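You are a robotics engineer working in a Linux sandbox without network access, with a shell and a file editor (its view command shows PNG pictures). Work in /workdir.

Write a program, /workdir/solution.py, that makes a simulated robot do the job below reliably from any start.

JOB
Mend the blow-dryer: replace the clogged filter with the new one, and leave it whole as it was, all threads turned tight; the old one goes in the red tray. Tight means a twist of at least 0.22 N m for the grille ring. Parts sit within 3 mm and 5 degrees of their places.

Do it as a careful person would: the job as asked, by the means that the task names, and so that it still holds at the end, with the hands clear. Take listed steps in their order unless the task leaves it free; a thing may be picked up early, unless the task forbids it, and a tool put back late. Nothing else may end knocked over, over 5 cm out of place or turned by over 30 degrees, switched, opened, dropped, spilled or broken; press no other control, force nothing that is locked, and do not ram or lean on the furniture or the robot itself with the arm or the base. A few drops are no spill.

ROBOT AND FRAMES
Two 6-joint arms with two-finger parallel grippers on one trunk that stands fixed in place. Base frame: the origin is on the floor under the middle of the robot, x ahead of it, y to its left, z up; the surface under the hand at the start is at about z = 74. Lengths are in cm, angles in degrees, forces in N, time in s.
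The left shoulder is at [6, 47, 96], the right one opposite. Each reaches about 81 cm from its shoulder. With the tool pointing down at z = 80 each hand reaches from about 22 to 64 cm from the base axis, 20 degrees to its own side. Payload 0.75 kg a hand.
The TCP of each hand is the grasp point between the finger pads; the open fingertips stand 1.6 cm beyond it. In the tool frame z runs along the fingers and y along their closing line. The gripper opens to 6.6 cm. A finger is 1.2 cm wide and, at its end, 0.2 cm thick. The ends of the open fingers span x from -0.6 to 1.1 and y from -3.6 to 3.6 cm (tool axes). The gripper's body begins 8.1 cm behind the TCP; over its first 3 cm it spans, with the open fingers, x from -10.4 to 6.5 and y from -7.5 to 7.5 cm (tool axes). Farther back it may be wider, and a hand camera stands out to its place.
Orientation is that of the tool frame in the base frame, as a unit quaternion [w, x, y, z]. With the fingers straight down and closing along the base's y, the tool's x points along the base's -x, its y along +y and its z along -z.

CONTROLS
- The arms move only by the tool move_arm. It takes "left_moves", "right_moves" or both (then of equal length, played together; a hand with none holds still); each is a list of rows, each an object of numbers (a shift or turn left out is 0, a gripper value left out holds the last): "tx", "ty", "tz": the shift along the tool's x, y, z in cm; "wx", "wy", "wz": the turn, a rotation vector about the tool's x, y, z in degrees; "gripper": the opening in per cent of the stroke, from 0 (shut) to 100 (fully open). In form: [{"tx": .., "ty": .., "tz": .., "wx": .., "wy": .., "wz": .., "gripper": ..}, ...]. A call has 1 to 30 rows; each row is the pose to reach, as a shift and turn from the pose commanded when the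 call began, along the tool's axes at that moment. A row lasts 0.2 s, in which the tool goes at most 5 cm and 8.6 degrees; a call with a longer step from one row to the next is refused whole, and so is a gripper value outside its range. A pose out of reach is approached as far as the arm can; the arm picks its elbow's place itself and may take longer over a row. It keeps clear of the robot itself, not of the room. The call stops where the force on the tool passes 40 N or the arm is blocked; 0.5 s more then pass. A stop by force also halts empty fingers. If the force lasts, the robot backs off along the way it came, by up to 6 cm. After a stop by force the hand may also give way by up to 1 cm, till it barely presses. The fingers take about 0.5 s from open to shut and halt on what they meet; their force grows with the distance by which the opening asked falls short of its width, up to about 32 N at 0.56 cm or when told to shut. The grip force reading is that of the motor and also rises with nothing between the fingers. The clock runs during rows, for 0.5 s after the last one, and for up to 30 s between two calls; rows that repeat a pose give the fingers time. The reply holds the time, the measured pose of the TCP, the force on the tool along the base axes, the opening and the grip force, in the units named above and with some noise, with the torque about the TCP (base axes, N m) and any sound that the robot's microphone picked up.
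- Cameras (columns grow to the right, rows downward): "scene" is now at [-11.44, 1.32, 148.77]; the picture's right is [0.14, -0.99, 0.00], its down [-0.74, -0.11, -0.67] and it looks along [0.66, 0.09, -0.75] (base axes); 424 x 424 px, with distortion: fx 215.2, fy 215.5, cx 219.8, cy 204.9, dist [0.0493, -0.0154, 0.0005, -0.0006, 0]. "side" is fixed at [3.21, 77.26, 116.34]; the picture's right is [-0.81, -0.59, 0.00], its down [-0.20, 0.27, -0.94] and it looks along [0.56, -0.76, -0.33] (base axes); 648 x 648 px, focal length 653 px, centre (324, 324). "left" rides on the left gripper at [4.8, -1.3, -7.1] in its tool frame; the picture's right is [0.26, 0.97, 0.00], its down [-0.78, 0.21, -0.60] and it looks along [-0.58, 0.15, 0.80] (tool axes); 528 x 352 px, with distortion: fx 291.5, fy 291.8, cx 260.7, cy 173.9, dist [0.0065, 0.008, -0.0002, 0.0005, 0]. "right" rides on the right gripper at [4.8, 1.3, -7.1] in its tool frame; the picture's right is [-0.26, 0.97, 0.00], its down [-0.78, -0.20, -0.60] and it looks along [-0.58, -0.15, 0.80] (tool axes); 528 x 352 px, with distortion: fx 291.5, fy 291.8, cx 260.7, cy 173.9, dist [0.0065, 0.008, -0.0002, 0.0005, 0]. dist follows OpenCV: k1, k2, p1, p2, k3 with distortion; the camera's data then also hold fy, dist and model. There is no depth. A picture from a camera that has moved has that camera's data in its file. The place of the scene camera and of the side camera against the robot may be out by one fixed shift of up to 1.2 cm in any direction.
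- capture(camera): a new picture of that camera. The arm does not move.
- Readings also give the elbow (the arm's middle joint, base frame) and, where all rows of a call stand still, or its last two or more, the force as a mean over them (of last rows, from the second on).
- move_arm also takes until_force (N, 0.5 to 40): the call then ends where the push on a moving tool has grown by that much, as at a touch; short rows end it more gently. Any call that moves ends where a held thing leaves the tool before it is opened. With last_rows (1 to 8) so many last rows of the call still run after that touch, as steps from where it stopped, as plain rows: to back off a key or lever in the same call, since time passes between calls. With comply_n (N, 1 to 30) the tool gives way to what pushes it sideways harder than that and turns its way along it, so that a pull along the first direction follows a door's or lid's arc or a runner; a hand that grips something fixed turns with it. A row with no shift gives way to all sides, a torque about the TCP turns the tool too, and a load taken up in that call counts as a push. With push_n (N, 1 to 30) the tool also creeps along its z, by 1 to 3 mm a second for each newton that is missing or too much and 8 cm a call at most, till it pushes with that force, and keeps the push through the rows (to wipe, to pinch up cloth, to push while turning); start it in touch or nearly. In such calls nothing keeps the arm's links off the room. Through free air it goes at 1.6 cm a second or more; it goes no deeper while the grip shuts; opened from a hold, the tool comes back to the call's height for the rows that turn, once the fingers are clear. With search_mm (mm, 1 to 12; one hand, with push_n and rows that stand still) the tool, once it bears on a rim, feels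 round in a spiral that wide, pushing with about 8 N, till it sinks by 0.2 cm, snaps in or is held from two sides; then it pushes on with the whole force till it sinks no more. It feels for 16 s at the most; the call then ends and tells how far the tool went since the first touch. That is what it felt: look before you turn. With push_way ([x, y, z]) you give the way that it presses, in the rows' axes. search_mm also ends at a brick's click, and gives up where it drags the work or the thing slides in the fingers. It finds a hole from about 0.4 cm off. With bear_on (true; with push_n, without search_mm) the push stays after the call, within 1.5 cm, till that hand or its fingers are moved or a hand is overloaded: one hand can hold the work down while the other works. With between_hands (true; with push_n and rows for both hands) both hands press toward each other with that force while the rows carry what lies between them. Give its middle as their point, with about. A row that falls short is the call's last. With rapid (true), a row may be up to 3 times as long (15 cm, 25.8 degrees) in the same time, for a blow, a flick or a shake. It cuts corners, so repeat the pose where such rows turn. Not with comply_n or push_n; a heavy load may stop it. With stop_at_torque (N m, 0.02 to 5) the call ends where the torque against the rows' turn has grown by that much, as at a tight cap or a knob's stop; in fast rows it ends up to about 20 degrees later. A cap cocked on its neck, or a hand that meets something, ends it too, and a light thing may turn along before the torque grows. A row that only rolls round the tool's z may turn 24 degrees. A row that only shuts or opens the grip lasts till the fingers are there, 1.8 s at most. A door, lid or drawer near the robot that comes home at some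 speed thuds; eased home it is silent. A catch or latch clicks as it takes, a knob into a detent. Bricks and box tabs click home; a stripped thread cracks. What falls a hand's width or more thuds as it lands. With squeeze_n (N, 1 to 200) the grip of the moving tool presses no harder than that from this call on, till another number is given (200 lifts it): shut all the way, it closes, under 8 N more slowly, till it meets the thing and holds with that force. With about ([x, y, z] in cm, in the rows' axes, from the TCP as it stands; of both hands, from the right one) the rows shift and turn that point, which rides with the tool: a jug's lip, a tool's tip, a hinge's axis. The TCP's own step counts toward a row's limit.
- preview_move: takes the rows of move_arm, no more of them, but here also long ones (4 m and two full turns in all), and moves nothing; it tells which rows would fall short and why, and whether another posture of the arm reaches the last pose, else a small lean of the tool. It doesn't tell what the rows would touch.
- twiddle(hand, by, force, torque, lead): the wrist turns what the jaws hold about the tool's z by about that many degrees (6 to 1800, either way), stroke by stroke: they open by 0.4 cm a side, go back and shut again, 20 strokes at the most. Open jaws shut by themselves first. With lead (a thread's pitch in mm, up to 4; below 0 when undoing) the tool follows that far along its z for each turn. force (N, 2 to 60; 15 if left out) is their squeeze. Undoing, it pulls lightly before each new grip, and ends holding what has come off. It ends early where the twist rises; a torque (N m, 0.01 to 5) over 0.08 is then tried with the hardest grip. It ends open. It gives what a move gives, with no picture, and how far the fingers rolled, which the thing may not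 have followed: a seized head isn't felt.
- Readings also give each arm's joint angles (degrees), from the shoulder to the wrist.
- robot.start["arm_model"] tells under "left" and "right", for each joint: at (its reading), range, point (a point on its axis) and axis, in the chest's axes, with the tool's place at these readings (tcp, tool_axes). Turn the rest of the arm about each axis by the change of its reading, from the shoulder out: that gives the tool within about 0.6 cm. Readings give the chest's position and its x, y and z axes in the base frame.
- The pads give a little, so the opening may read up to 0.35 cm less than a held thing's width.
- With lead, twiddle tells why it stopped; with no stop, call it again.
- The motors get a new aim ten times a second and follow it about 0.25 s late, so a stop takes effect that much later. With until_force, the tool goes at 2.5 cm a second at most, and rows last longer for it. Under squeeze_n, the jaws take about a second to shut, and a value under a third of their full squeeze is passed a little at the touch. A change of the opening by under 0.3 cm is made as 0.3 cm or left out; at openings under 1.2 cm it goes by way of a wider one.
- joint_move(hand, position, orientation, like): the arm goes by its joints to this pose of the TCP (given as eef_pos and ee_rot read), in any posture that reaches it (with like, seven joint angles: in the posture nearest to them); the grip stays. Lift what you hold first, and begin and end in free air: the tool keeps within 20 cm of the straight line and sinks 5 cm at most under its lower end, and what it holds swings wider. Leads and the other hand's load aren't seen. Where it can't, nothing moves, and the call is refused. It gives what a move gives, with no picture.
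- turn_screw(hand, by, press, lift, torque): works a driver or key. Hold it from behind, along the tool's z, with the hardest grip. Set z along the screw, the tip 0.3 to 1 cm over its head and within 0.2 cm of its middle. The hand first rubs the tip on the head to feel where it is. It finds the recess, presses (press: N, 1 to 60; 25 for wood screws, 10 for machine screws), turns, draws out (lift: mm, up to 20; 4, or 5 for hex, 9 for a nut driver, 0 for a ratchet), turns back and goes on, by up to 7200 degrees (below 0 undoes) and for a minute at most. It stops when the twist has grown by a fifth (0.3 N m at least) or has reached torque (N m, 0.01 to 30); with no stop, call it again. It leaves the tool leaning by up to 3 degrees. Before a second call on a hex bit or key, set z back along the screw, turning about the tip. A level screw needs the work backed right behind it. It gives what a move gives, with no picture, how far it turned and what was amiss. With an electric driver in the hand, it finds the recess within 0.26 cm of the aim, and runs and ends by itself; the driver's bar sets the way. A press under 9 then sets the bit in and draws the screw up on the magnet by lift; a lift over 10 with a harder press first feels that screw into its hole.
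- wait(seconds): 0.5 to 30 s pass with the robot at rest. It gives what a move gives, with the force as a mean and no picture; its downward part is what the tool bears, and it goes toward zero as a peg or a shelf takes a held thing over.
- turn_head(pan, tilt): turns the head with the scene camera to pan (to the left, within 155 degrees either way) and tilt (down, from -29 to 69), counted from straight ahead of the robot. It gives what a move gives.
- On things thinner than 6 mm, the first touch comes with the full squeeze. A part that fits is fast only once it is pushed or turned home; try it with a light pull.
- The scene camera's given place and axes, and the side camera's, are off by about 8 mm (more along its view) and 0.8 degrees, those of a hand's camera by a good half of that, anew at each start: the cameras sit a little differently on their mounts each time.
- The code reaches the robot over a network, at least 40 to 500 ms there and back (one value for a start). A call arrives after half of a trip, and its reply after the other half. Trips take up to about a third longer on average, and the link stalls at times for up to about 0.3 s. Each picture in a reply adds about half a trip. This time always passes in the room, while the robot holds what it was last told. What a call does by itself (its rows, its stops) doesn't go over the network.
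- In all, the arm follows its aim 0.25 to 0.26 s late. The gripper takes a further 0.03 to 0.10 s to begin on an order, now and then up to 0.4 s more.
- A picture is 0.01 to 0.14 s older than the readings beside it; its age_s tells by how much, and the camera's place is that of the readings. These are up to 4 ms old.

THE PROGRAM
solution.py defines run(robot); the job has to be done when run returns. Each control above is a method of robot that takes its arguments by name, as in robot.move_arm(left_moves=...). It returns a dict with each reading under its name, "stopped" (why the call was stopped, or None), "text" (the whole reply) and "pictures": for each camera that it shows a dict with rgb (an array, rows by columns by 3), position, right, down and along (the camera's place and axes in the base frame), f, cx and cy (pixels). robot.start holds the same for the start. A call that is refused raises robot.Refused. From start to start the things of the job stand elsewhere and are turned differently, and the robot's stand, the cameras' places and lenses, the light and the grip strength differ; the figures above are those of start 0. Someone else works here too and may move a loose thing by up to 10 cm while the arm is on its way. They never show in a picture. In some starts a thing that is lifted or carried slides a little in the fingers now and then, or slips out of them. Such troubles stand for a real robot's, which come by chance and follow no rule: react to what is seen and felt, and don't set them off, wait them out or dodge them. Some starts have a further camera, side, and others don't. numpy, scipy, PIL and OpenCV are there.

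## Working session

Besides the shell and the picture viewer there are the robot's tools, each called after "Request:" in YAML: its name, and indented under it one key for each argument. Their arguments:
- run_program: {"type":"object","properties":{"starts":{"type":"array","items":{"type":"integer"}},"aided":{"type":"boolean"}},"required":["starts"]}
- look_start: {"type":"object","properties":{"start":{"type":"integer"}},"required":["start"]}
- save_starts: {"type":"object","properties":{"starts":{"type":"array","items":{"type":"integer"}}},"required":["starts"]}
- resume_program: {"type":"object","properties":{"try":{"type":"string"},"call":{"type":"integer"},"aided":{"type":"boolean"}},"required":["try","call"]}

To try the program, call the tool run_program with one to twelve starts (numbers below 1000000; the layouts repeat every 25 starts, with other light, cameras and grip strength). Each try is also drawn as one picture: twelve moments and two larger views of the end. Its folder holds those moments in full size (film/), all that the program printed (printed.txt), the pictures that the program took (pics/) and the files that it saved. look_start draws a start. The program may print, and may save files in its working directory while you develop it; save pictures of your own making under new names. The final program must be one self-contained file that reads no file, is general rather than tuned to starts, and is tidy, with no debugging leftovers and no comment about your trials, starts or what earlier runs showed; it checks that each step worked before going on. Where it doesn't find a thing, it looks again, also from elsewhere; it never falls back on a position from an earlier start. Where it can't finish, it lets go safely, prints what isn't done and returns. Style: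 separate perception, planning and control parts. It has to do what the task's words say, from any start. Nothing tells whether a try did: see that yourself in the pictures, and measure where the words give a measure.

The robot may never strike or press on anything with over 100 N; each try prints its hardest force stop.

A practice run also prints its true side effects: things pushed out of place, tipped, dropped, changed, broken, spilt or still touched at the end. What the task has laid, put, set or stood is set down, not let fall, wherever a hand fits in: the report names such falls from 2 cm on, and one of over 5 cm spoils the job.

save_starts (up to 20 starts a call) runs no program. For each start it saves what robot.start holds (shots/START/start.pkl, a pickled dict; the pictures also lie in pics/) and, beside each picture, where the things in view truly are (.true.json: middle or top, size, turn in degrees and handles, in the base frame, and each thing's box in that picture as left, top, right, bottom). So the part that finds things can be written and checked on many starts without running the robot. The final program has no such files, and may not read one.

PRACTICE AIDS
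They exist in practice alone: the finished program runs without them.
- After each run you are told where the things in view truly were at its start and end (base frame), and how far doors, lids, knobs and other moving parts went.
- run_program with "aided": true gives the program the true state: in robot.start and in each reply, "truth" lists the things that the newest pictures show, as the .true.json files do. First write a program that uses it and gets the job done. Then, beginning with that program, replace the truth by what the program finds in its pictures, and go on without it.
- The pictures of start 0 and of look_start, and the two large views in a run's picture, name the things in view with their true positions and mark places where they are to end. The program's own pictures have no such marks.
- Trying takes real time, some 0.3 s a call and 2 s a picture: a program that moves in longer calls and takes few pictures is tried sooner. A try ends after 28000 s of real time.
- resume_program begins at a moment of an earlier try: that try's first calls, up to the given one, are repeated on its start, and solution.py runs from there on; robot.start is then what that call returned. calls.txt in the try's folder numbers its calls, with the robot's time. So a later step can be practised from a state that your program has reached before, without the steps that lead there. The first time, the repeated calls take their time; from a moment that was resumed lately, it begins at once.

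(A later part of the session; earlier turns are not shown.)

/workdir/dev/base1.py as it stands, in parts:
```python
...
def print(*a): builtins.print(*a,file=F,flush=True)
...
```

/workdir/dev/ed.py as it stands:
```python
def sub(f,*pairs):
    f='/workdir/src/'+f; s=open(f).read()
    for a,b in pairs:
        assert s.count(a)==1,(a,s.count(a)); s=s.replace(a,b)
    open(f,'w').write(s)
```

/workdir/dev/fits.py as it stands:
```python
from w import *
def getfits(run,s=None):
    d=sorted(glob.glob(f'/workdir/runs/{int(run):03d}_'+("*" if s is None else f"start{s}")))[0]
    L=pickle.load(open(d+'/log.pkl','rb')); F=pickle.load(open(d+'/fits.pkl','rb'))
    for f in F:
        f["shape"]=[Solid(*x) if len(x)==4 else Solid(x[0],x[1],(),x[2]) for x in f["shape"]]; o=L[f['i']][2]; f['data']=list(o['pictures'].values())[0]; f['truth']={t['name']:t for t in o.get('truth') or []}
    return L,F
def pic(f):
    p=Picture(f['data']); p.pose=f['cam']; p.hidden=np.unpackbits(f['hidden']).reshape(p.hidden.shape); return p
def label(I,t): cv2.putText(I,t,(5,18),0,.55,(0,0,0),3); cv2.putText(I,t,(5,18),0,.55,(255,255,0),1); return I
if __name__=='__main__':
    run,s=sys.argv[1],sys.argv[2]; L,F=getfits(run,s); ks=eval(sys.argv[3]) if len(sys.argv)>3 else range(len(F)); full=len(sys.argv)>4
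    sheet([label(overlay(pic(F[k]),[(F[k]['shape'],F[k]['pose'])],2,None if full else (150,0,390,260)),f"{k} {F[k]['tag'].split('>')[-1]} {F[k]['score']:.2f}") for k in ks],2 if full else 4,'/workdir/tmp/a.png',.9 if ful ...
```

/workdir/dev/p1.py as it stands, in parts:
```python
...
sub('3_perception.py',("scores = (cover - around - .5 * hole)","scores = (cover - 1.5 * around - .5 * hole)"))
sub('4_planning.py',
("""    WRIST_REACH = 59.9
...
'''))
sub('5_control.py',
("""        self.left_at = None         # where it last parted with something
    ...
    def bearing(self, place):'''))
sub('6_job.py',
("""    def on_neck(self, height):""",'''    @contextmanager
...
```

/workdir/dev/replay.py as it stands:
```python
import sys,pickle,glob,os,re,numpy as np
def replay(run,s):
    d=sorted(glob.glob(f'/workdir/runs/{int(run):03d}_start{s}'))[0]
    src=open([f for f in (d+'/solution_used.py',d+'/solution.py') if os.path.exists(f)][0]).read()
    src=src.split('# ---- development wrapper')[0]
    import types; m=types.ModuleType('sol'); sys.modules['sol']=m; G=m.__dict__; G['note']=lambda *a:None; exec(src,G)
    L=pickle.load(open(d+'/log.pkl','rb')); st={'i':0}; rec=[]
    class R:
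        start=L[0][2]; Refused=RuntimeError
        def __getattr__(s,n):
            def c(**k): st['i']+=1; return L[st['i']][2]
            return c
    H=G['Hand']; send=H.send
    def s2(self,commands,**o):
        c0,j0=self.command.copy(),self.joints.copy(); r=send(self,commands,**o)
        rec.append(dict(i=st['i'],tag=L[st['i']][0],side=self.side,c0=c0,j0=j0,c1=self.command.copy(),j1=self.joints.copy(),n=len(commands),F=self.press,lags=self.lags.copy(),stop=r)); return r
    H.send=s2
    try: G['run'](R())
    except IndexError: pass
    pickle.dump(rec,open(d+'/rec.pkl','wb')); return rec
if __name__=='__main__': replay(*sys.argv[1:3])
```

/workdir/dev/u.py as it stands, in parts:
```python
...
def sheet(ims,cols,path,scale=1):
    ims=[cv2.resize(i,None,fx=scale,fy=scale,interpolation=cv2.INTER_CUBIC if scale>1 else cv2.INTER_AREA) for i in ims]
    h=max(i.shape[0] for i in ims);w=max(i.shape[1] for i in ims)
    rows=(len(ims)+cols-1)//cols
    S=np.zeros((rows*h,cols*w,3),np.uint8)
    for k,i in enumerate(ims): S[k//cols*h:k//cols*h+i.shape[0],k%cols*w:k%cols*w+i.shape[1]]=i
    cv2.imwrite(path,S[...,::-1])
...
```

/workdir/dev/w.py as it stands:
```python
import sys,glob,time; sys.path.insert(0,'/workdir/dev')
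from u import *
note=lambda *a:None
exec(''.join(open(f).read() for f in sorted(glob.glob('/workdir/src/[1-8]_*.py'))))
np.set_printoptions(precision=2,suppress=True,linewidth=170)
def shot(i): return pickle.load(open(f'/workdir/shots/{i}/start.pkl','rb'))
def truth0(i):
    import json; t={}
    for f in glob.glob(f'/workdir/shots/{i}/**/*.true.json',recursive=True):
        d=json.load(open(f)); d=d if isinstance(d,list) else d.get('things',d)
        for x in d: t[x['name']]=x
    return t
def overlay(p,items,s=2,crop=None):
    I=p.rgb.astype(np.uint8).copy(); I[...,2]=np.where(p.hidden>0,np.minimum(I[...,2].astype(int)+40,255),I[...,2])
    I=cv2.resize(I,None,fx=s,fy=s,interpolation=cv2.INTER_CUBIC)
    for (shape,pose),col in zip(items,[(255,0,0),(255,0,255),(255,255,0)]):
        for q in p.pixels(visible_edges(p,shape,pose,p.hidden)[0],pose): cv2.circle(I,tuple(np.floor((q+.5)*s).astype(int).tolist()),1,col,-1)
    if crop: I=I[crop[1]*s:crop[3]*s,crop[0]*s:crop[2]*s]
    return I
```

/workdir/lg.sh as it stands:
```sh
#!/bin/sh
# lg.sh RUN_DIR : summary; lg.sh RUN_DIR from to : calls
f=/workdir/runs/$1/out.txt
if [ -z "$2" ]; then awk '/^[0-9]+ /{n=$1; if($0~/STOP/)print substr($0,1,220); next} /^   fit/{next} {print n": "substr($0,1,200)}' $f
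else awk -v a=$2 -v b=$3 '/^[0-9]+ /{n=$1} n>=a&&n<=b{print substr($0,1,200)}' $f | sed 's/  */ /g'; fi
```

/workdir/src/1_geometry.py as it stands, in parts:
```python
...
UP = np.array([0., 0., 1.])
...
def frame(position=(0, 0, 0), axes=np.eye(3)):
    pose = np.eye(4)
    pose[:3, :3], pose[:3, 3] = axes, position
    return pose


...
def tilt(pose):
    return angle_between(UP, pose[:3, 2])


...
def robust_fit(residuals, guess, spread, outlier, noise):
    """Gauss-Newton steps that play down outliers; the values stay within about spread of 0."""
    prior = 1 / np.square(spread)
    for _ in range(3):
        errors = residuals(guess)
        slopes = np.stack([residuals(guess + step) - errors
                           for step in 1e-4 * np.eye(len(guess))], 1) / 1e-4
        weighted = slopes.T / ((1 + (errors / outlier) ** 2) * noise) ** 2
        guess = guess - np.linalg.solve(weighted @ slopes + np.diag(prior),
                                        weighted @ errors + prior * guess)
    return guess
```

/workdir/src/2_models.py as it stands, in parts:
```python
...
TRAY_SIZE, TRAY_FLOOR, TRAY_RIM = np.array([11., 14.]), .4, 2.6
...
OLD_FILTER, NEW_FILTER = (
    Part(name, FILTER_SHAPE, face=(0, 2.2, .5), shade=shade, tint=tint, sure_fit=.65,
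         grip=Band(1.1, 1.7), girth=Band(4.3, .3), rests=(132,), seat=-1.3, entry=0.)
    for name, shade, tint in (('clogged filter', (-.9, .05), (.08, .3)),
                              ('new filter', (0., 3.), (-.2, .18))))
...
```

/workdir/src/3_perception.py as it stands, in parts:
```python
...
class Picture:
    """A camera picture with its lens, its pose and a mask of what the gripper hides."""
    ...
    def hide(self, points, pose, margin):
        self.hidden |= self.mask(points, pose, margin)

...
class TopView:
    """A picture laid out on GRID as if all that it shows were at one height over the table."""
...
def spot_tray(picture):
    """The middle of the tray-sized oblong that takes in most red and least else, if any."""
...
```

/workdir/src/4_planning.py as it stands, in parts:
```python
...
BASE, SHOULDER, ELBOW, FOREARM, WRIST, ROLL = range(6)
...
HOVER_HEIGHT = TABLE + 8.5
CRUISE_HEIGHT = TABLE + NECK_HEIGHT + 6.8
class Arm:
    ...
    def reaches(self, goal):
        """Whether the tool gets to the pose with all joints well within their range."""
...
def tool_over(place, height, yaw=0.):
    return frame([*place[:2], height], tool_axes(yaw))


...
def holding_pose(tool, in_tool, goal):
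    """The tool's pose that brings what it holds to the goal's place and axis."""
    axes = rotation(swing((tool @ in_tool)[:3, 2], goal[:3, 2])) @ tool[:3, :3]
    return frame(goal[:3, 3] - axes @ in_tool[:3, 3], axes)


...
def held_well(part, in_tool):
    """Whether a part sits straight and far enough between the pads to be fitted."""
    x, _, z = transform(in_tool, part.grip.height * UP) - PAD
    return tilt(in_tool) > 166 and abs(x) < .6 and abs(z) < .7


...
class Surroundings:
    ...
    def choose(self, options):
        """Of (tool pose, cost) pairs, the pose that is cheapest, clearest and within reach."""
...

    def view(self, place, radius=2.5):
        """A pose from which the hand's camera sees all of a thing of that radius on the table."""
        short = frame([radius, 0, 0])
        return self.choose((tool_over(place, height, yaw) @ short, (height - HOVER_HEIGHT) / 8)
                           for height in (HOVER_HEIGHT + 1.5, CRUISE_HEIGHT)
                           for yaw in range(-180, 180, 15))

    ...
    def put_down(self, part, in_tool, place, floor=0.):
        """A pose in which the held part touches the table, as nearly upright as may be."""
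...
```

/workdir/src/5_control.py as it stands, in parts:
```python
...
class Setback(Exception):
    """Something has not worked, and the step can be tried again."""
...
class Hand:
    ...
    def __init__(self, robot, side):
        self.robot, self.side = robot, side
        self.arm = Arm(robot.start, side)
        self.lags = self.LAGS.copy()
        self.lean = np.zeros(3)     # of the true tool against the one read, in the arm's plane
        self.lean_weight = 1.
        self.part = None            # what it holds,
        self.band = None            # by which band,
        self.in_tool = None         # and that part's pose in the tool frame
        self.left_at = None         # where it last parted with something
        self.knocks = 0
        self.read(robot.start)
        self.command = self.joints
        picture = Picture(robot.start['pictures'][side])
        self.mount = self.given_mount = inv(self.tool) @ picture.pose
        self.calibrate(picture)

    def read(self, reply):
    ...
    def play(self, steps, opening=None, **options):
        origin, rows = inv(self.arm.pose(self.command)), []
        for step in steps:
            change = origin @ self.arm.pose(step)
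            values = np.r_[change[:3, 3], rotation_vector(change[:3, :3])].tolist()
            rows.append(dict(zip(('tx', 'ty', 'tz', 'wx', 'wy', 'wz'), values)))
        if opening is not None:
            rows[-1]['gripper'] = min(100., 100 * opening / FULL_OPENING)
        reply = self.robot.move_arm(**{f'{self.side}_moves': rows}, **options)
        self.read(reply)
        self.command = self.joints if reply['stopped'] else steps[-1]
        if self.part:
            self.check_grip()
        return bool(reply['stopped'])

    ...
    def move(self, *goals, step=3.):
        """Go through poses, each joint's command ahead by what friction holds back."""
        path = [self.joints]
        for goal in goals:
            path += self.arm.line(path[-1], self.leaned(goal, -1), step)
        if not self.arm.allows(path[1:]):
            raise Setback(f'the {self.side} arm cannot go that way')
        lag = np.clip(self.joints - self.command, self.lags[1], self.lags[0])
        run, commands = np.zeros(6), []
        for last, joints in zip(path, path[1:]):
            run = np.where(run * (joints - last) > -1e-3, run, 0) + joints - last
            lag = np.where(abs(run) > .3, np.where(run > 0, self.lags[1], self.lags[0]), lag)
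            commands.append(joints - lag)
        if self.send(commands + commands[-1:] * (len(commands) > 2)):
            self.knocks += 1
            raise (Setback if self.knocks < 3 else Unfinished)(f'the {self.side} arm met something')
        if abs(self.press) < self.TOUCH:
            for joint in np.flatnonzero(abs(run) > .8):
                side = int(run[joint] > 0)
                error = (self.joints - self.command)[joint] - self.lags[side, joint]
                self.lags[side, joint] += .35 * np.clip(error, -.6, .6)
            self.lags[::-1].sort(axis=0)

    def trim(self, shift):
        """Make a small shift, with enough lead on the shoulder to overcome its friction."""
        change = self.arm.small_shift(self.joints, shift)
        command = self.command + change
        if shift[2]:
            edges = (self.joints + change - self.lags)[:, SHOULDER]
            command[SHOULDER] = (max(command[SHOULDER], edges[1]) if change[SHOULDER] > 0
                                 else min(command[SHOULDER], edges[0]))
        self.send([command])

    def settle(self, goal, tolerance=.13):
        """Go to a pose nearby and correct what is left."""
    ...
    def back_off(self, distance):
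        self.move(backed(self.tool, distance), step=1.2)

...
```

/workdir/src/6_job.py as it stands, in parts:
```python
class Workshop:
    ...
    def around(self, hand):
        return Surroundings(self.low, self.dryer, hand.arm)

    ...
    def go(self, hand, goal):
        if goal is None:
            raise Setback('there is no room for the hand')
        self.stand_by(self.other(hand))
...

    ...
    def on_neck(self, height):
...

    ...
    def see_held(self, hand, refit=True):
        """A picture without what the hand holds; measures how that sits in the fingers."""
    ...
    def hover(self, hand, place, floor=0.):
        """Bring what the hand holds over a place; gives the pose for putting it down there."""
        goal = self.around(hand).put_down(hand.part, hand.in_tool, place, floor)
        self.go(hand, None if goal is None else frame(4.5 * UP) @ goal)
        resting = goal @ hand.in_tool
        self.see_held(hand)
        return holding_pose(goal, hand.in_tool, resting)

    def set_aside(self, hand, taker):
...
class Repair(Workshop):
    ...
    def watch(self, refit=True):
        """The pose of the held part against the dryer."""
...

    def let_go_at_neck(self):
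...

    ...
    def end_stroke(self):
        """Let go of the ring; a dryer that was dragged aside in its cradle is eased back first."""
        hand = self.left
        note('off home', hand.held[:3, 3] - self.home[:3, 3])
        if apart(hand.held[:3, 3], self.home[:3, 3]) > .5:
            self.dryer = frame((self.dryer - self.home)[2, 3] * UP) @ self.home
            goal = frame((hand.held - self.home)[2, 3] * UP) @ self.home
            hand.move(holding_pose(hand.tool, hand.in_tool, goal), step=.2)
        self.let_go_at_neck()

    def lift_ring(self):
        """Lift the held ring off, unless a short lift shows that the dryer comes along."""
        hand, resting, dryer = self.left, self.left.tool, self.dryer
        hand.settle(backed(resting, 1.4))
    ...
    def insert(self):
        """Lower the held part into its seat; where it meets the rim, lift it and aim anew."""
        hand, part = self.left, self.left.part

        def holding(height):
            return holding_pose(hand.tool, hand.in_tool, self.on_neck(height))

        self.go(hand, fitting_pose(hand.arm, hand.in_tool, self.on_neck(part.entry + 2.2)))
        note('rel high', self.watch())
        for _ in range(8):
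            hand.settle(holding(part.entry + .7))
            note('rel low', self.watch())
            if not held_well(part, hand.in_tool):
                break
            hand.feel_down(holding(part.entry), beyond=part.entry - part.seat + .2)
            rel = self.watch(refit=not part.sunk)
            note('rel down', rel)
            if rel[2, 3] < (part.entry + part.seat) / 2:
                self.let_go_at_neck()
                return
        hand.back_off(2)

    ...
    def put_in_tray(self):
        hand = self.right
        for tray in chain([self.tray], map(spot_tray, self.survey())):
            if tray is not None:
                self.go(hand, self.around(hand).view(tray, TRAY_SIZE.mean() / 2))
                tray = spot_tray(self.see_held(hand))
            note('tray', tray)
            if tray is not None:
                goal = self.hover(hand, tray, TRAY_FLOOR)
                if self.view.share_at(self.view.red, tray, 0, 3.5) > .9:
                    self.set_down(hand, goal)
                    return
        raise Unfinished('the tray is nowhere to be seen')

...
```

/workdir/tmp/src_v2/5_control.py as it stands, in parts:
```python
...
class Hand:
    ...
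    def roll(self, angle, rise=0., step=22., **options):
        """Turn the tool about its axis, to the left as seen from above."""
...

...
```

```bash
cd /workdir/dev && cat > l1.py <<'EOF'
from replay import *
np.set_printoptions(precision=2,suppress=True,linewidth=200)
rec=replay(15,16)
for r in rec:
    if r['side']=='left' and (r['i']>236 or r['n']>5): print(r['i'],'>'.join(r['tag'].split('>')[-4:-1])[:28],'j',r['j1'].round(0),'lag',r['j1']-r['c1'],'L',r['lags'][0,:5],r['lags'][1,:5],r['stop'] or '')
EOF
time python l1.py 2>&1 | cut -c1-210
```

```text
The dryer is mended, and the clogged filter lies in the tray.
1 stand_by>cruise>move j [ 21. -15. 114.  -1.  81.  21.] lag [ 0.61 -0.34  0.84 -0.87  0.37  0.69] L [0.2  1.9  0.1  0.2  0.45] [-0.1  -0.45 -0.55 -0.2  -0.2 ] 
4 move_arm:find_dryer>go>move j [44. 31. 61. -1. 89. 44.] lag [ 0.15  0.74  0.33 -1.28  0.15 -0.02] L [0.2  1.9  0.31 0.2  0.42] [ 0.11 -0.41 -0.55 -0.2  -0.2 ] 
6 move_arm:find_dryer>go>move j [44. 41. 50. -4. 91. 44.] lag [ 0.09  0.64  0.46 -0.89  0.15 -0.08] L [0.2  1.9  0.32 0.2  0.42] [ 0.12 -0.2  -0.55 -0.41 -0.08] 
8 find>go>move j [42. 47. 37. -4. 95. 42.] lag [ 0.25  0.95  0.23 -1.09  0.15  0.06] L [ 0.2   1.9   0.37 -0.01  0.42] [ 0.12  0.01 -0.55 -0.41  0.  ] 
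23 unscrew_ring>turn_ring>turn j [ 42.  47.  46.  -3.  87. 165.] lag [ 0.15  2.38  0.6  -1.25  0.09 -0.11] L [ 0.22  1.9   0.4  -0.01  0.1 ] [ 0.12  0.11 -0.09 -0.83  0.  ] 
33 unscrew_ring>turn_ring>turn j [ 42.  49.  44.  -2.  89. 165.] lag [ 0.21  0.67  0.23 -1.04 -0.02 -0.29] L [ 0.22  1.9   0.78 -0.01  0.08] [ 0.12  0.11 -0.12 -1.   -0.31] 
46 unscrew_ring>turn_ring>turn j [ 41.  48.  44.  -2.  88. 165.] lag [ 0.23  0.61 -0.16 -0.95 -0.   -0.35] L [ 0.22  2.11  0.82 -0.01  0.05] [ 0.12  0.11  0.08 -1.13 -0.31] 
51 hover>go>move j [ 42.  21. 115.  -6.  44.  47.] lag [-0.12  0.34 -0.15 -1.29  0.14  0.85] L [ 0.22  2.11  0.78 -0.01  0.05] [ 0.12  0.11  0.08 -1.13 -0.25] 
58 set_down>back_off>move j [ 42.  19. 114.  -6.  47.  47.] lag [-0.05  2.25  0.56 -1.65 -0.04  1.3 ] L [ 0.22  2.11  0.78 -0.22  0.03] [ 0.04  0.25  0.   -1.34 -0.25] 
60 find>go>move j [42. 48. 35. -3. 97. 41.] lag [ 0.4   0.77  0.32 -1.15  0.37  0.43] L [ 0.22  2.16  0.7  -0.22  0.03] [ 0.04  0.25  0.   -1.45 -0.18] 
70 pick_up>pick_up>move j [42. 50. 36. -3. 95. 41.] lag [ 0.25  0.1   1.98 -1.05 -0.97  0.44] L [ 0.22  2.16  0.7  -0.22  0.3 ] [ 0.04  0.26 -0.19 -1.37 -0.18] 
73 hover>go>move j [ 26.   4. 138.  -9.  36.  33.] lag [ 0.14  1.58 -0.62 -1.22  0.4   1.31] L [ 0.22  2.16  0.91 -0.22  0.3 ] [ 0.04  0.26 -0.19 -1.37 -0.39] 
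81 set_down>back_off>move j [ 27.   0. 139. -10.  39.  36.] lag [-0.24  1.38  0.73 -1.43 -0.24  1.09] L [ 0.19  2.16  0.91 -0.64  0.42] [ 0.04  0.13 -0.37 -1.37 -0.39] 
84 find>go>move j [42. 48. 36. -3. 96. 41.] lag [ 0.23  1.13 -0.28 -1.12  0.39  0.37] L [ 0.19  1.95  0.85 -0.64  0.42] [-0.06  0.13 -0.37 -1.39 -0.33] 
96 pick_up>pick_up>move j [42. 49. 36. -3. 95. 41.] lag [ 0.22  2.12  0.05 -1.    0.33  0.41] L [ 0.19  1.95  0.85 -0.64  0.24] [ 0.04  0.1  -0.15 -1.3  -0.33] 
99 hover>go>move j [ 17.  29. 101.   0.  64.  17.] lag [ 0.05 -0.13 -0.24 -0.75 -0.    0.55] L [ 0.19  1.95  0.64 -0.64  0.24] [ 0.04  0.1  -0.15 -1.3  -0.12] 
105 set_down>back_off>move j [16. 29. 96.  1. 69. 17.] lag [ 0.09  1.93  0.77 -0.84 -0.57  0.57] L [ 0.14  1.95  0.64 -0.64  0.21] [ 0.04  0.03 -0.18 -1.3  -0.12] 
106 find>go>move j [ 20.  12. 120.  -5.  49.  24.] lag [-0.04  1.88 -0.49 -1.43  0.3   1.13] L [ 0.14  1.94  0.68 -0.64  0.21] [ 0.04  0.03 -0.18 -1.3  -0.28] 
109 find>go>move j [32. 29. 92. -3. 60. 34.] lag [-0.17  0.16  0.75 -1.29 -0.12  0.61] L [ 0.14  1.92  0.68 -0.85  0.21] [ 0.01  0.03 -0.29 -1.3  -0.28] 
111 grasp>go>move j [32. 39. 83. -3. 58. 84.] lag [-0.1   0.11  0.4  -1.26 -0.02  0.49] L [ 0.14  1.92  0.68 -0.85  0.21] [-0.05  0.08 -0.29 -1.29 -0.22] 
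118 pick_up>pick_up>move j [32. 40. 82. -4. 59. 84.] lag [-0.04  2.56  0.58 -1.35  0.04  0.72] L [ 0.14  1.92  0.61 -0.85  0.27] [-0.05  0.19 -0.29 -1.29 -0.22] 
120 insert>go>move j [41. 52. 32. -1. 98. 40.] lag [ 0.07  0.54  0.43 -1.26  0.05  0.22] L [ 0.14  2.13  0.61 -0.85  0.27] [-0.05  0.19 -0.29 -1.29 -0.13] 
134 find>go>move j [ 27.  -4. 141.  -5.  42.  30.] lag [ 0.27  1.5  -0.3  -1.42  0.02  1.33] L [ 0.14  2.34  0.82 -0.85  0.31] [-0.01  0.21 -0.37 -1.29 -0.34] 
146 pick_up>pick_up>move j [ 24.   7. 138.  -7.  35.  30.] lag [-0.04  1.47  0.62 -2.12 -0.22  1.75] L [ 0.1   2.13  0.82 -1.05  0.2 ] [-0.01  0.03 -0.34 -1.29 -0.34] 
148 insert>go>move j [42. 49. 34. -4. 97. 41.] lag [ 0.15  0.96 -0.05 -1.04  0.66 -0.17] L [ 0.1   1.92  0.82 -1.05  0.2 ] [-0.01  0.03 -0.34 -1.5  -0.3 ] 
177 find>go>move j [ 45.  14. 118.  -4.  49.  47.] lag [-0.24  2.11 -0.04 -0.97 -0.19  0.58] L [ 0.1   1.92  0.94 -0.9   0.33] [ 0.05  0.29 -0.3  -1.43 -0.36] 
185 pick_up>pick_up>move j [ 42.  23. 115.  -5.  43.  45.] lag [-0.11  2.18  0.22 -1.72 -0.49  1.17] L [ 0.09  1.99  0.94 -0.93  0.3 ] [-0.05  0.35 -0.21 -1.43 -0.36] 
187 insert>go>move j [42. 53. 31. -4. 99. 41.] lag [ 0.04 -0.    1.89 -0.98 -0.71  0.13] L [ 0.09  2.06  0.94 -0.93  0.3 ] [-0.05  0.35 -0.21 -1.43 -0.41] 
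221 tighten_stroke>turn_ring>tur j [  42.   53.   35.   -3.   95. -149.] lag [ 0.11  0.15 -0.19 -1.07 -0.05  0.79] L [ 0.09  2.68  1.03 -0.93  0.28] [-0.05  0.45 -0.34 -1.34 -0.26] 
235 tighten_stroke>turn_ring>tur j [  42.   51.   41.   -1.   91. -150.] lag [ 0.24 -0.27  0.19 -0.91 -0.34  0.65] L [ 0.09  2.66  1.03 -0.93  0.02] [-0.05  0.24 -0.11 -1.34 -0.09] 
237 let_go_at_neck>back_off>move j [  42.   52.   34.   -1.   96. -150.] lag [ 0.18  0.67  0.47 -1.12 -0.12  0.13] L [ 0.09  2.66  1.03 -0.93  0.02] [-0.05  0.24 -0.11 -1.34 -0.09] 
239 tighten_stroke>grip_ring>mov j [ 42.  51.  34.  -2.  97. 165.] lag [ 0.36  2.67  0.39 -0.84 -0.25 -0.26] L [ 0.09  2.66  0.83 -0.93  0.02] [-0.05  0.24 -0.11 -1.34 -0.1 ] 
241 grip_ring>settle>move j [ 42.  53.  34.  -3.  96. 165.] lag [-0.06 -0.17  1.84 -0.87 -0.68 -0.29] L [ 0.09  2.66  0.83 -0.9   0.02] [-0.05  0.24 -0.11 -1.34 -0.1 ] 
242 grip_ring>settle>move j [ 42.  53.  37.  -3.  94. 166.] lag [-0.01  0.27  0.28 -0.92 -0.27 -0.1 ] L [ 0.09  2.66  1.04 -0.9   0.02] [-0.05  0.1  -0.11 -1.34 -0.3 ] 
243 grip_ring>settle>trim j [ 42.  53.  37.  -3.  94. 166.] lag [ 0.02  3.    0.21 -0.98  0.18 -0.09] L [ 0.09  2.66  1.04 -0.9  -0.08] [-0.05  0.1   0.02 -1.34 -0.3 ] 
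244 grip_ring>settle>trim j [ 42.  52.  37.  -3.  93. 166.] lag [ 0.05  2.74  0.53 -1.05 -0.19 -0.05] L [ 0.09  2.66  1.04 -0.9  -0.08] [-0.05  0.1   0.02 -1.34 -0.3 ] 
245 tighten_stroke>grip_ring>tak j [ 42.  52.  37.  -3.  93. 166.] lag [ 0.07  2.74  0.35 -1.07 -0.11  0.11] L [ 0.09  2.66  1.04 -0.9  -0.08] [-0.05  0.1   0.02 -1.34 -0.3 ] 
246 tighten_stroke>feel_down>tri j [ 42.  52.  37.  -3.  94. 166.] lag [ 0.06 -0.13  0.1  -1.07  0.12  0.19] L [ 0.09  2.66  1.04 -0.9  -0.08] [-0.05  0.1   0.02 -1.34 -0.3 ] 
247 tighten_stroke>turn_ring>tur j [42. 53. 37. -4. 93. 61.] lag [0. 0. 0. 0. 0. 0.] L [ 0.09  2.66  1.04 -0.9  -0.08] [-0.05  0.1   0.02 -1.34 -0.3 ] True
248 tighten_stroke>turn_ring>tur j [42. 52. 37. -3. 93. 61.] lag [-0.01 -0.07  0.13 -0.01 -0.03  2.46] L [ 0.09  2.66  1.04 -0.9  -0.08] [-0.05  0.1   0.02 -1.34 -0.3 ] 
249 tighten_stroke>turn_ring>tur j [42. 53. 36. -3. 93. 60.] lag [-0.04  0.06 -0.13  0.06  0.17  3.49] L [ 0.09  2.66  1.04 -0.9  -0.08] [-0.05  0.1   0.02 -1.34 -0.3 ] 
250 tighten_stroke>turn_ring>tur j [42. 53. 36. -3. 93. 59.] lag [-0.06  0.15 -0.34  0.1   0.32  3.73] L [ 0.09  2.66  1.04 -0.9  -0.08] [-0.05  0.1   0.02 -1.34 -0.3 ] 
251 tighten_stroke>turn_ring>tur j [42. 52. 37. -3. 93. 58.] lag [-0.04 -0.04  0.07 -0.02  0.02  4.61] L [ 0.09  2.66  1.04 -0.9  -0.08] [-0.05  0.1   0.02 -1.34 -0.3 ] 
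253 let_go_at_neck>back_off>move j [42. 53. 31. -2. 98. 59.] lag [ 0.01 -0.84  2.74 -0.37 -1.66  1.97] L [ 0.09  2.66  1.04 -0.9  -0.08] [-0.05  0.1   0.02 -1.34 -0.3 ] 
255 stand_by>cruise>move j [ 24. -19. 115.  -1.  82.  25.] lag [ 1.85 -1.43  1.36  0.48 -0.51  3.78] L [ 0.09  2.66  1.25 -0.9  -0.08] [-0.05 -0.11  0.02 -1.34 -0.51] 
257 find>go>move j [ 22.  10. 121.  -2.  48.  25.] lag [ 1.19 -2.36  2.63  0.76 -0.97  2.82] L [ 0.3   2.45  1.25 -0.9  -0.08] [-0.05 -0.11  0.23 -1.34 -0.51] 
259 grasp>go>move j [ 20.  20. 117.  -2.  43.  24.] lag [ 0.97 -1.98  1.86  0.96 -0.46  1.99] L [ 0.3   2.45  1.46 -0.69 -0.08] [-0.05 -0.11  0.23 -1.34 -0.51] 
260 pick_up>grasp>open j [ 20.  20. 117.  -3.  42.  25.] lag [ 1.05 -1.94  1.9   0.69 -0.95  2.62] L [ 0.3   2.45  1.46 -0.48 -0.21] [-0.05 -0.32  0.23 -1.34 -0.51] 
262 grasp>settle>move j [ 20.  22. 117.  -3.  40.  24.] lag [ 1.07 -2.04  2.62  0.92 -1.05  2.75] L [ 0.3   2.45  1.46 -0.48 -0.21] [-0.05 -0.32  0.23 -1.34 -0.51] 
263 grasp>settle>trim j [ 19.  23. 117.  -3.  40.  24.] lag [ 1.22 -2.08  2.48  0.8  -0.73  2.54] L [ 0.3   2.45  1.67 -0.27 -0.42] [-0.05 -0.53  0.23 -1.34 -0.51] 
264 grasp>settle>trim j [ 19.  23. 117.  -3.  40.  24.] lag [ 1.14 -1.97  2.44  0.8  -0.77  2.53] L [ 0.3   2.45  1.67 -0.27 -0.42] [-0.05 -0.53  0.23 -1.34 -0.51] 
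265 grasp>settle>move j [ 20.  24. 117.  -3.  38.  23.] lag [ 0.64 -2.1   2.49  1.05 -1.04  2.34] L [ 0.3   2.45  1.67 -0.27 -0.42] [-0.05 -0.53  0.23 -1.34 -0.51] 
266 grasp>settle>trim j [ 19.  25. 117.  -3.  38.  23.] lag [ 0.96 -2.12  2.44  1.29 -0.86  1.9 ] L [ 0.3   2.45  1.88 -0.06 -0.51] [-0.05 -0.74  0.23 -1.34 -0.63] 
267 grasp>settle>trim j [ 19.  25. 117.  -3.  38.  23.] lag [ 1.04 -1.97  2.38  1.11 -0.89  2.07] L [ 0.3   2.45  1.88 -0.06 -0.51] [-0.05 -0.74  0.23 -1.34 -0.63] 
269 pick_up>grasp>take j [ 19.  25. 116.  -3.  38.  23.] lag [ 0.93 -1.93  2.31  1.04 -0.97  2.02] L [ 0.3   2.45  1.88 -0.06 -0.51] [-0.05 -0.74  0.23 -1.34 -0.63] 
270 pick_up>pick_up>move j [ 19.  18. 116.  -3.  42.  24.] lag [ 0.78 -0.2   2.24  0.16 -0.84  2.71] L [ 0.3   2.45  1.88 -0.06 -0.51] [-0.05 -0.74  0.23 -1.34 -0.63] 
273 hover>go>move j [61. 57. 43.  0. 81. 33.] lag [-0.11  1.56 -4.05 -0.79  2.07  2.15] L [ 0.3   2.24  1.88 -0.06 -0.51] [-0.05 -0.74  0.23 -1.34 -0.7 ] 
275 set_aside>set_down>move j [61. 60. 44.  0. 78. 31.] lag [ 0.12  1.33 -4.43 -0.67  2.22  2.31] L [ 0.3   2.24  1.88 -0.06 -0.51] [-0.07 -0.53  0.23 -1.34 -0.7 ] 
276 set_down>feel_down>trim j [61. 62. 44.  1. 79. 31.] lag [ 0.    0.9  -4.56 -0.49  2.2   2.12] L [ 0.3   2.24  1.88 -0.06 -0.3 ] [-0.07 -0.32  0.02 -1.34 -0.7 ] 
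277 set_down>feel_down>trim j [61. 62. 44.  1. 78. 31.] lag [ 0.04 -0.67 -4.17 -0.16  1.85  2.02] L [ 0.3   2.24  1.88 -0.06 -0.3 ] [-0.07 -0.32  0.02 -1.34 -0.7 ] 
279 set_down>back_off>move j [60. 65. 22.  1. 95. 32.] lag [ 0.24  6.29 -8.42 -0.65  3.91  2.09] L [ 0.3   2.24  1.88 -0.06 -0.3 ] [-0.07 -0.32  0.02 -1.34 -0.7 ] 
280 stand_by>cruise>move j [ 24. -18. 115.  -2.  82.  24.] lag [ 2.13 -1.32  1.27  0.52 -0.36  3.97] L [ 0.3   2.45  1.67 -0.06 -0.3 ] [-0.07 -0.32  0.02 -1.34 -0.49] 
real	0m28.867s
user	0m28.421s
sys	0m0.422s
```

```bash
cd /workdir/dev && python - <<'EOF'
from ed import sub
sub('5_control.py',
("""        self.command = self.joints
        picture""","""        self.command, self.anchored = self.joints, False
        picture"""),
("""        self.command = self.joints if reply['stopped'] else steps[-1]
""","""        self.command = self.joints if reply['stopped'] else steps[-1]
        self.anchored &= not reply['stopped']
"""),
("""        if abs(self.press) < self.TOUCH:
            for joint""","""        if not self.anchored and len(commands) > 2:
            self.anchor()
        elif abs(self.press) < self.TOUCH:
            for joint"""),
("""    def trim(self, shift):""",'''    def anchor(self):
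        """Give the command outright: rows count from it, and a stop leaves it in doubt."""
        pose = self.arm.pose(self.command)
        with suppress(self.robot.Refused):
            self.read(self.robot.joint_move(
                hand=self.side, position=pose[:3, 3].tolist(),
                orientation=np.roll(Rotation.from_matrix(pose[:3, :3]).as_quat(), 1).tolist(),
                like=np.insert(self.command, ELBOW, 0).tolist()))
            self.anchored = True
        note('anchor', self.anchored, self.joints - self.command)

    def trim(self, shift):'''))
sub('6_job.py',
('''        goal = self.around(hand).put_down(hand.part, hand.in_tool, place, floor)
        self.go(hand, None if goal is None else frame(4.5 * UP) @ goal)
        resting = goal @ hand.in_tool
        self.see_held(hand)
        return holding_pose(goal, hand.in_tool, resting)
''','''        for _ in range(3):
            goal = self.around(hand).put_down(hand.part, hand.in_tool, place, floor)
            self.go(hand, None if goal is None else frame(4.5 * UP) @ goal)
            resting = goal @ hand.in_tool
            self.see_held(hand)
            if tilt(inv(resting) @ goal @ hand.in_tool) < 6:
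                return holding_pose(goal, hand.in_tool, resting)
        raise Setback(f'the {hand.part.name} keeps sliding in the fingers')
'''),
("self.around(hand).view(tray, TRAY_SIZE.mean() / 2)","self.around(hand).view(tray, short=11)"),
("""        hand, part = self.left, self.left.part

        def holding(height):
            return holding_pose(hand.tool, hand.in_tool, self.on_neck(height))
""","""        hand, part, aim = self.left, self.left.part, np.zeros(2)

        def holding(height):
            return holding_pose(hand.tool, hand.in_tool, self.dryer @ frame([*aim, height]))
"""),
("""                self.let_go_at_neck()
                return
        hand.back_off(2)
""","""                self.let_go_at_neck()
                return
            aim -= .4 * np.clip(rel[:2, 3], -.15, .15)
        hand.back_off(2)
"""),
("""            hand.settle(holding(part.entry + .7))
            note('rel low', self.watch())
            if not held_well(part, hand.in_tool):
                break
""","""            if not held_well(part, hand.in_tool) or not hand.arm.reaches(holding(part.entry)):
                break
            hand.settle(holding(part.entry + .7))
            note('rel low', self.watch())
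"""))
sub('4_planning.py',
('''    def view(self, place, radius=2.5):
        """A pose from which the hand's camera sees all of a thing of that radius on the table."""
        short = frame([radius, 0, 0])
        return self.choose((tool_over(place, height, yaw) @ short, (height - HOVER_HEIGHT) / 8)
                           for height in (HOVER_HEIGHT + 1.5, CRUISE_HEIGHT)
''','''    def view(self, place, short=2.5):
        """A pose that far short of a place, so that the hand's camera sees it past the fingers."""
        return self.choose((tool_over(place, height, yaw) @ frame([short, 0, 0]), cost)
                           for height, cost in ((HOVER_HEIGHT + 1.5, 0), (CRUISE_HEIGHT, 1.4))
'''))
EOF
cd ..; ./mk.sh; cd dev; python - <<'EOF'
from w import *
for i in range(25):
    t=truth0(i); print(i,t['grille ring']['centre'],t['new filter']['centre'] if 'new filter' in t else None, 'side' in shot(i)['pictures'])
EOF
```

```text
1559 solution.py
0 [48.1, 20.0, 88.4] [48.6, 36.4, 75.2] True
1 [48.1, 10.0, 88.4] [44.2, 22.4, 75.2] True
2 [48.1, 10.0, 88.4] [31.8, 30.4, 75.2] True
3 [48.1, 10.0, 88.4] [40.8, 23.1, 75.2] True
4 [48.1, 15.0, 88.4] [43.3, 32.2, 75.2] True
5 [48.1, 10.0, 88.4] [42.8, 24.8, 75.2] True
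6 [53.1, 15.0, 88.4] [54.9, 31.7, 75.2] True
7 [48.1, 15.0, 88.4] [50.1, 35.5, 75.2] True
8 [48.1, 15.0, 88.4] [56.1, 31.1, 75.2] True
9 [53.1, 15.0, 88.4] [58.7, 27.0, 75.2] True
10 [48.1, 10.0, 88.4] [54.6, 19.1, 75.2] True
11 [53.1, 15.0, 88.4] [52.7, 35.5, 75.2] True
12 [48.1, 10.0, 88.4] [48.9, 21.7, 75.2] True
13 [48.1, 20.0, 88.4] [26.5, 28.1, 75.2] True
14 [48.1, 10.0, 88.4] [48.3, 29.3, 75.2] True
15 [48.1, 15.0, 88.4] [53.8, 25.7, 75.2] True
16 [48.1, 10.0, 88.4] [48.0, 21.6, 75.2] True
17 [48.1, 15.0, 88.4] [34.6, 26.8, 75.2] True
18 [48.1, 10.0, 88.4] [37.7, 18.4, 75.2] True
19 [53.1, 15.0, 88.4] [41.1, 20.1, 75.2] True
20 [48.1, 15.0, 88.4] [34.7, 17.6, 75.2] True
21 [48.1, 20.0, 88.4] [43.6, 38.4, 75.2] True
22 [48.1, 15.0, 88.4] [43.6, 32.2, 75.2] True
23 [48.1, 10.0, 88.4] [53.1, 23.7, 75.2] True
24 [48.1, 15.0, 88.4] [36.1, 28.5, 75.2] True
```

Request:
run_program:
  starts: [15,6,13,19]
  aided: true

```text
start 15: the program ran to its end; ended at 384 s after 279 calls; force stops 0; side effects: none; picture: runs/016_start15/film.png
truly, at the start (base frame, cm): new filter middle [53.8, 25.7, 75.2], turned -82.0 degrees; black grille middle [48.1, 15.0, 89.1], turned -90.0 degrees; grille ring middle [48.1, 15.0, 88.4], turned -90.0 degrees; scrap top [50.1, -13.0, 74.4], turned -90.0 degrees; cream dryer housing middle [48.1, 9.4, 81.7], turned -90.0 degrees; wood-handled spoon middle [35.1, 11.0, 74.4], turned -82.0 degrees; red tray middle [50.1, -13.0, 75.3], turned -90.0 degrees
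truly, at the end (base frame, cm): new filter middle [48.5, 14.7, 88.7], turned -104.0 degrees; black grille middle [48.5, 14.6, 89.4], turned -90.0 degrees; grille ring middle [48.5, 14.7, 88.7], turned 41.0 degrees; clogged filter middle [49.0, -14.1, 75.6], turned -60.0 degrees; scrap top [50.1, -13.0, 74.4], turned -90.0 degrees; cream dryer housing middle [48.1, 9.3, 81.8], turned -91.0 degrees; wood-handled spoon middle [35.1, 11.0, 74.4], turned -82.0 degrees; red tray middle [50.1, -13.0, 75.3], turned -90.0 degrees
The dryer is mended, and the clogged filter lies in the tray.

start 6: the program ran to its end; ended at 434 s after 279 calls; force stops 0; side effects: none; picture: runs/016_start6/film.png
truly, at the start (base frame, cm): new filter middle [54.9, 31.7, 75.2], turned 99.0 degrees; black grille middle [53.1, 15.0, 89.1], turned -90.0 degrees; grille ring middle [53.1, 15.0, 88.4], turned -90.0 degrees; scrap top [55.1, -13.0, 74.4], turned -90.0 degrees; cream dryer housing middle [53.1, 9.4, 81.7], turned -90.0 degrees; wood-handled spoon middle [40.1, 11.0, 74.4], turned -82.0 degrees; red tray middle [55.1, -13.0, 75.3], turned -90.0 degrees
truly, at the end (base frame, cm): new filter middle [53.1, 14.7, 88.7], turned 96.0 degrees; black grille middle [53.1, 14.6, 89.4], turned -90.0 degrees; grille ring middle [53.2, 14.7, 88.7], turned -66.0 degrees; clogged filter middle [56.3, -17.2, 75.6], turned -158.0 degrees; scrap top [55.4, -12.9, 74.4], turned -89.0 degrees; cream dryer housing middle [53.1, 9.3, 81.8], turned -90.0 degrees; wood-handled spoon middle [40.1, 11.0, 74.4], turned -82.0 degrees; red tray middle [55.4, -12.9, 75.3], turned -89.0 degrees
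The dryer is mended, and the clogged filter lies in the tray.

start 13: the program ran to its end; ended at 411 s after 250 calls; force stops 0; side effects: none; picture: runs/016_start13/film.png
truly, at the start (base frame, cm): new filter middle [26.5, 28.1, 75.2], turned 38.0 degrees; black grille middle [48.1, 20.0, 89.1], turned -90.0 degrees; grille ring middle [48.1, 20.0, 88.4], turned -90.0 degrees; scrap top [50.1, -8.0, 74.4], turned -90.0 degrees; cream dryer housing middle [48.1, 14.4, 81.7], turned -90.0 degrees; wood-handled spoon middle [35.1, 16.0, 74.4], turned -82.0 degrees; red tray middle [50.1, -8.0, 75.3], turned -90.0 degrees; leaflet middle [68.5, 26.5, 87.3], turned -89.0 degrees
truly, at the end (base frame, cm): new filter middle [48.2, 19.8, 88.7], turned 33.0 degrees; black grille middle [48.2, 19.7, 89.4], turned -91.0 degrees; grille ring middle [48.2, 19.7, 88.7], turned 30.0 degrees; clogged filter middle [49.3, -9.6, 75.6], turned -88.0 degrees; scrap top [50.1, -8.0, 74.4], turned -90.0 degrees; cream dryer housing middle [48.1, 14.3, 81.8], turned -91.0 degrees; wood-handled spoon middle [35.1, 16.0, 74.4], turned -82.0 degrees; leaflet middle [68.5, 26.5, 87.3], turned -89.0 degrees; red tray middle [50.1, -8.0, 75.3], turned -90.0 degrees
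The dryer is mended, and the clogged filter lies in the tray.

start 19: the program ran to its end; ended at 595 s after 371 calls; force stops 0; side effects: none; picture: runs/016_start19/film.png
truly, at the start (base frame, cm): new filter middle [41.1, 20.1, 75.2], turned 22.0 degrees; black grille middle [53.1, 15.0, 89.1], turned -90.0 degrees; grille ring middle [53.1, 15.0, 88.4], turned -90.0 degrees; scrap top [55.1, -13.0, 74.4], turned -90.0 degrees; red tray middle [55.1, -13.0, 75.3], turned -90.0 degrees; wood-handled spoon middle [40.1, 11.0, 74.4], turned -82.0 degrees; cream dryer housing middle [53.1, 9.4, 81.7], turned -90.0 degrees
truly, at the end (base frame, cm): new filter middle [53.1, 14.7, 88.7], turned -3.0 degrees; black grille middle [53.1, 14.7, 89.4], turned -86.0 degrees; grille ring middle [53.0, 14.7, 88.7], turned 29.0 degrees; clogged filter middle [31.7, -14.5, 75.2], turned -86.0 degrees; scrap top [55.1, -13.0, 74.4], turned -90.0 degrees; cream dryer housing middle [53.1, 9.4, 81.8], turned -89.0 degrees; wood-handled spoon middle [40.1, 11.0, 74.4], turned -82.0 degrees; red tray middle [55.1, -13.0, 75.3], turned -90.0 degrees
Setback: the fingers missed the ring.
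Stopped: the tray is nowhere to be seen. Not done: put the clogged filter in the tray.
```

```bash
cd /workdir; for s in 15 6 13 19; do echo == $s; ./lg.sh 016_start$s | cut -c1-110 | grep -v "calibrate\|rough\|rel high\|rel low\|STEP\|seated\|off home"; done
```

```text
== 15
1: anchor True [-0.2   0.4  -0.01  0.16  0.14 -0.46]
3: anchor True [-0.24  0.86 -0.1   0.09 -0.08 -0.15]
49: lift test True [ 0.1  -0.08  1.21] tilt[ 0.  -0.4]
131: rel down [ 0.03  0.08 -1.14] tilt[0.9 0.3]
157: rel down [ 0.04  0.06 -0.14] tilt[ 0.8 -1.8]
166: rel down [ 0.1  -0.02 -0.59] tilt[-0.5  1.4]
188: rel down [0.01 0.05 0.93] tilt[-0.4 -0.1]
194: rel down [-0.04 -0.02 -0.14] tilt[-0.1 -0.1]
205: turns 1.1247853114954518 twist 0.05
217: turns 0.24761283060256567 twist -0.04
232 330 turn_ring>turn 30 [48.56 14.25 89.98] q6 74.0 w 5.87 Fz 0.4 Tz -0.29 ne[48.5, 14.7, 88.7]y-104t2 bl[48
236: turns -0.019560132120853186 twist 0.61
238: anchor True [ 0.05  1.57  0.12 -0.01  0.06  0.12]
267: tray [ 49.13 -14.31]
== 6
1: anchor True [ 0.05  1.03  0.16  0.13 -0.05 -0.1 ]
3: anchor True [-0.16  0.43  0.09  0.05  0.04 -0.29]
50: lift test True [ 0.16 -0.17  1.18] tilt[1.  0.5]
135: rel down [-0.09  0.09 -1.15] tilt[1.1 0.6]
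165: rel down [-0.1   0.12 -0.07] tilt[1.1 2.1]
174: rel down [-0.15  0.03 -0.57] tilt[-1.2  2.4]
202: rel down [-0.04 -0.02 -0.19] tilt[-0.3  0.1]
215: turns 1.1266640462370008 twist 0.04
225: turns 0.25329107848582455 twist 0.06
239 368 turn_ring>turn 30 [53.35 15.37 90.11] q6 73.2 w 5.89 Fz 8.1 Tz -0.29 ne[53.1, 14.7, 88.7]y96t2 bl[53.1
244: turns -0.015948593350798866 twist 0.58
246: anchor True [-0.05  0.41 -0.17 -0.09  0.4   0.49]
268: tray [ 55.93 -16.59]
== 13
1: anchor True [-0.04  1.16 -0.08 -0.09  0.14  0.12]
3: anchor True [-0.15  0.54  0.36  0.09 -0.23 -0.07]
42: lift test True [-0.1   0.04  0.9 ] tilt[ 0.3 -1. ]
122: rel down [-0.02  0.04 -1.13] tilt[0.6 1.4]
148: rel down [ 0.06  0.13 -0.6 ] tilt[ 0.8 -0.5]
173: rel down [-0.08  0.11  0.14] tilt[0.5 0.3]
185: turns 1.115796598121223 twist 0.08
196: turns 0.22973954982237543 twist 0.08
208 353 turn_ring>turn 30 [48.58 19.4  89.98] q6 81.1 w 5.87 Fz -0.1 Tz -0.4 ne[48.2, 19.8, 88.7]y33t2 bl[48.2
211: turns -0.019899691286850995 twist 0.57
213: anchor True [-0.05  1.24  0.67  0.04  0.08  0.31]
238: tray [49.25 -9.5 ]
== 19
1: anchor True [-0.28  0.89  0.19  0.21 -0.08 -0.44]
3: anchor True [-0.17  0.6   0.02  0.12 -0.2  -0.09]
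48: lift test True [-0.04 -0.    1.13] tilt[ 0.3 -1.4]
133: rel down [-0.12  0.02 -1.17] tilt[0.2 1.6]
157: rel down [ 0.26 -0.07 -0.07] tilt[-1.2 -2. ]
164: rel down [ 0.13  0.03 -0.3 ] tilt[-0.5 -4.8]
184: rel down [-0.29 -0.09  0.77] tilt[ 1.8 -3.3]
190: rel down [-0.02 -0.01 -0.16] tilt[0.2 3.5]
202: turns 1.1230580747916066 twist 0.06
217: turns 0.24489889286504596 twist 0.05
230: SETBACK the fingers missed the ring
240 360 turn_ring>turn 30 [53.42 14.69 90.18] q6 76.3 w 5.89 Fz 2.9 Tz -0.34 ne[53.1, 14.6, 88.7]y-4t2 bl[53.1
244: turns -0.01648112408344734 twist 0.57
246: anchor True [-0.04  2.24  0.35  0.05 -0.02  0.01]
270: tray None
274: tray None
277: tray None
279: tray None
281: tray None
286: tray None
289: tray None
291: tray None
293: tray None
295: tray None
297: tray None
299: tray None
304: tray None
307: tray None
309: tray None
314: tray None
317: tray None
320: tray None
324: tray None
326: tray None
330: tray None
332: tray None
336: tray None
338: tray None
342: tray None
344: tray None
346: tray None
350: tray None
352: tray None
354: tray None
356: tray None
358: tray None
```

```bash
cd /workdir/dev && cat > t11.py <<'EOF'
from fits import *
ims=[]
for run,s in ((16,15),(16,6),(16,13),(16,19)):
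    L,F=getfits(run,s)
    f=[f for f in F if 'put_in_tray>see_held' in f['tag']][0]; p=pic(f); p.hide(OLD_FILTER.points,f['pose'],3)
    v=TopView(p,.8*TRAY_RIM); I=(np.dstack([v.red,v.mat,v.seen*.4])*v.seen[...,None]*255).astype(np.uint8)[::-1,::-1]
    ims.append(np.hstack([overlay(p,[],1),cv2.resize(I[:,200:],(352,352))]))
    o=[o for n,k,o in L if 'discard>survey' in n and 'scene' in o.get('pictures',{})][0]
    print(s,spot_tray(p),spot_tray(Picture(o['pictures']['scene'])),f['truth']['red tray']['centre'], p.pose[:3,3])
sheet(ims,2,'/workdir/tmp/a.png')
EOF
python t11.py
```

```text
15 [ 49.13 -14.31] [ 48.   -11.32] [50.1, -13.0, 75.3] [ 31.65 -10.42  90.86]
6 [ 55.6  -16.41] [ 56.5  -13.38] [55.1, -13.0, 75.3] [ 40.7  -12.2   91.02]
13 [49.25 -9.5 ] [50.38 -6.88] [50.1, -8.0, 75.3] [34.31 -5.74 90.17]
19 None [ 54.65 -12.55] [55.1, -13.0, 75.3] [ 38.42 -10.97  91.13]
```

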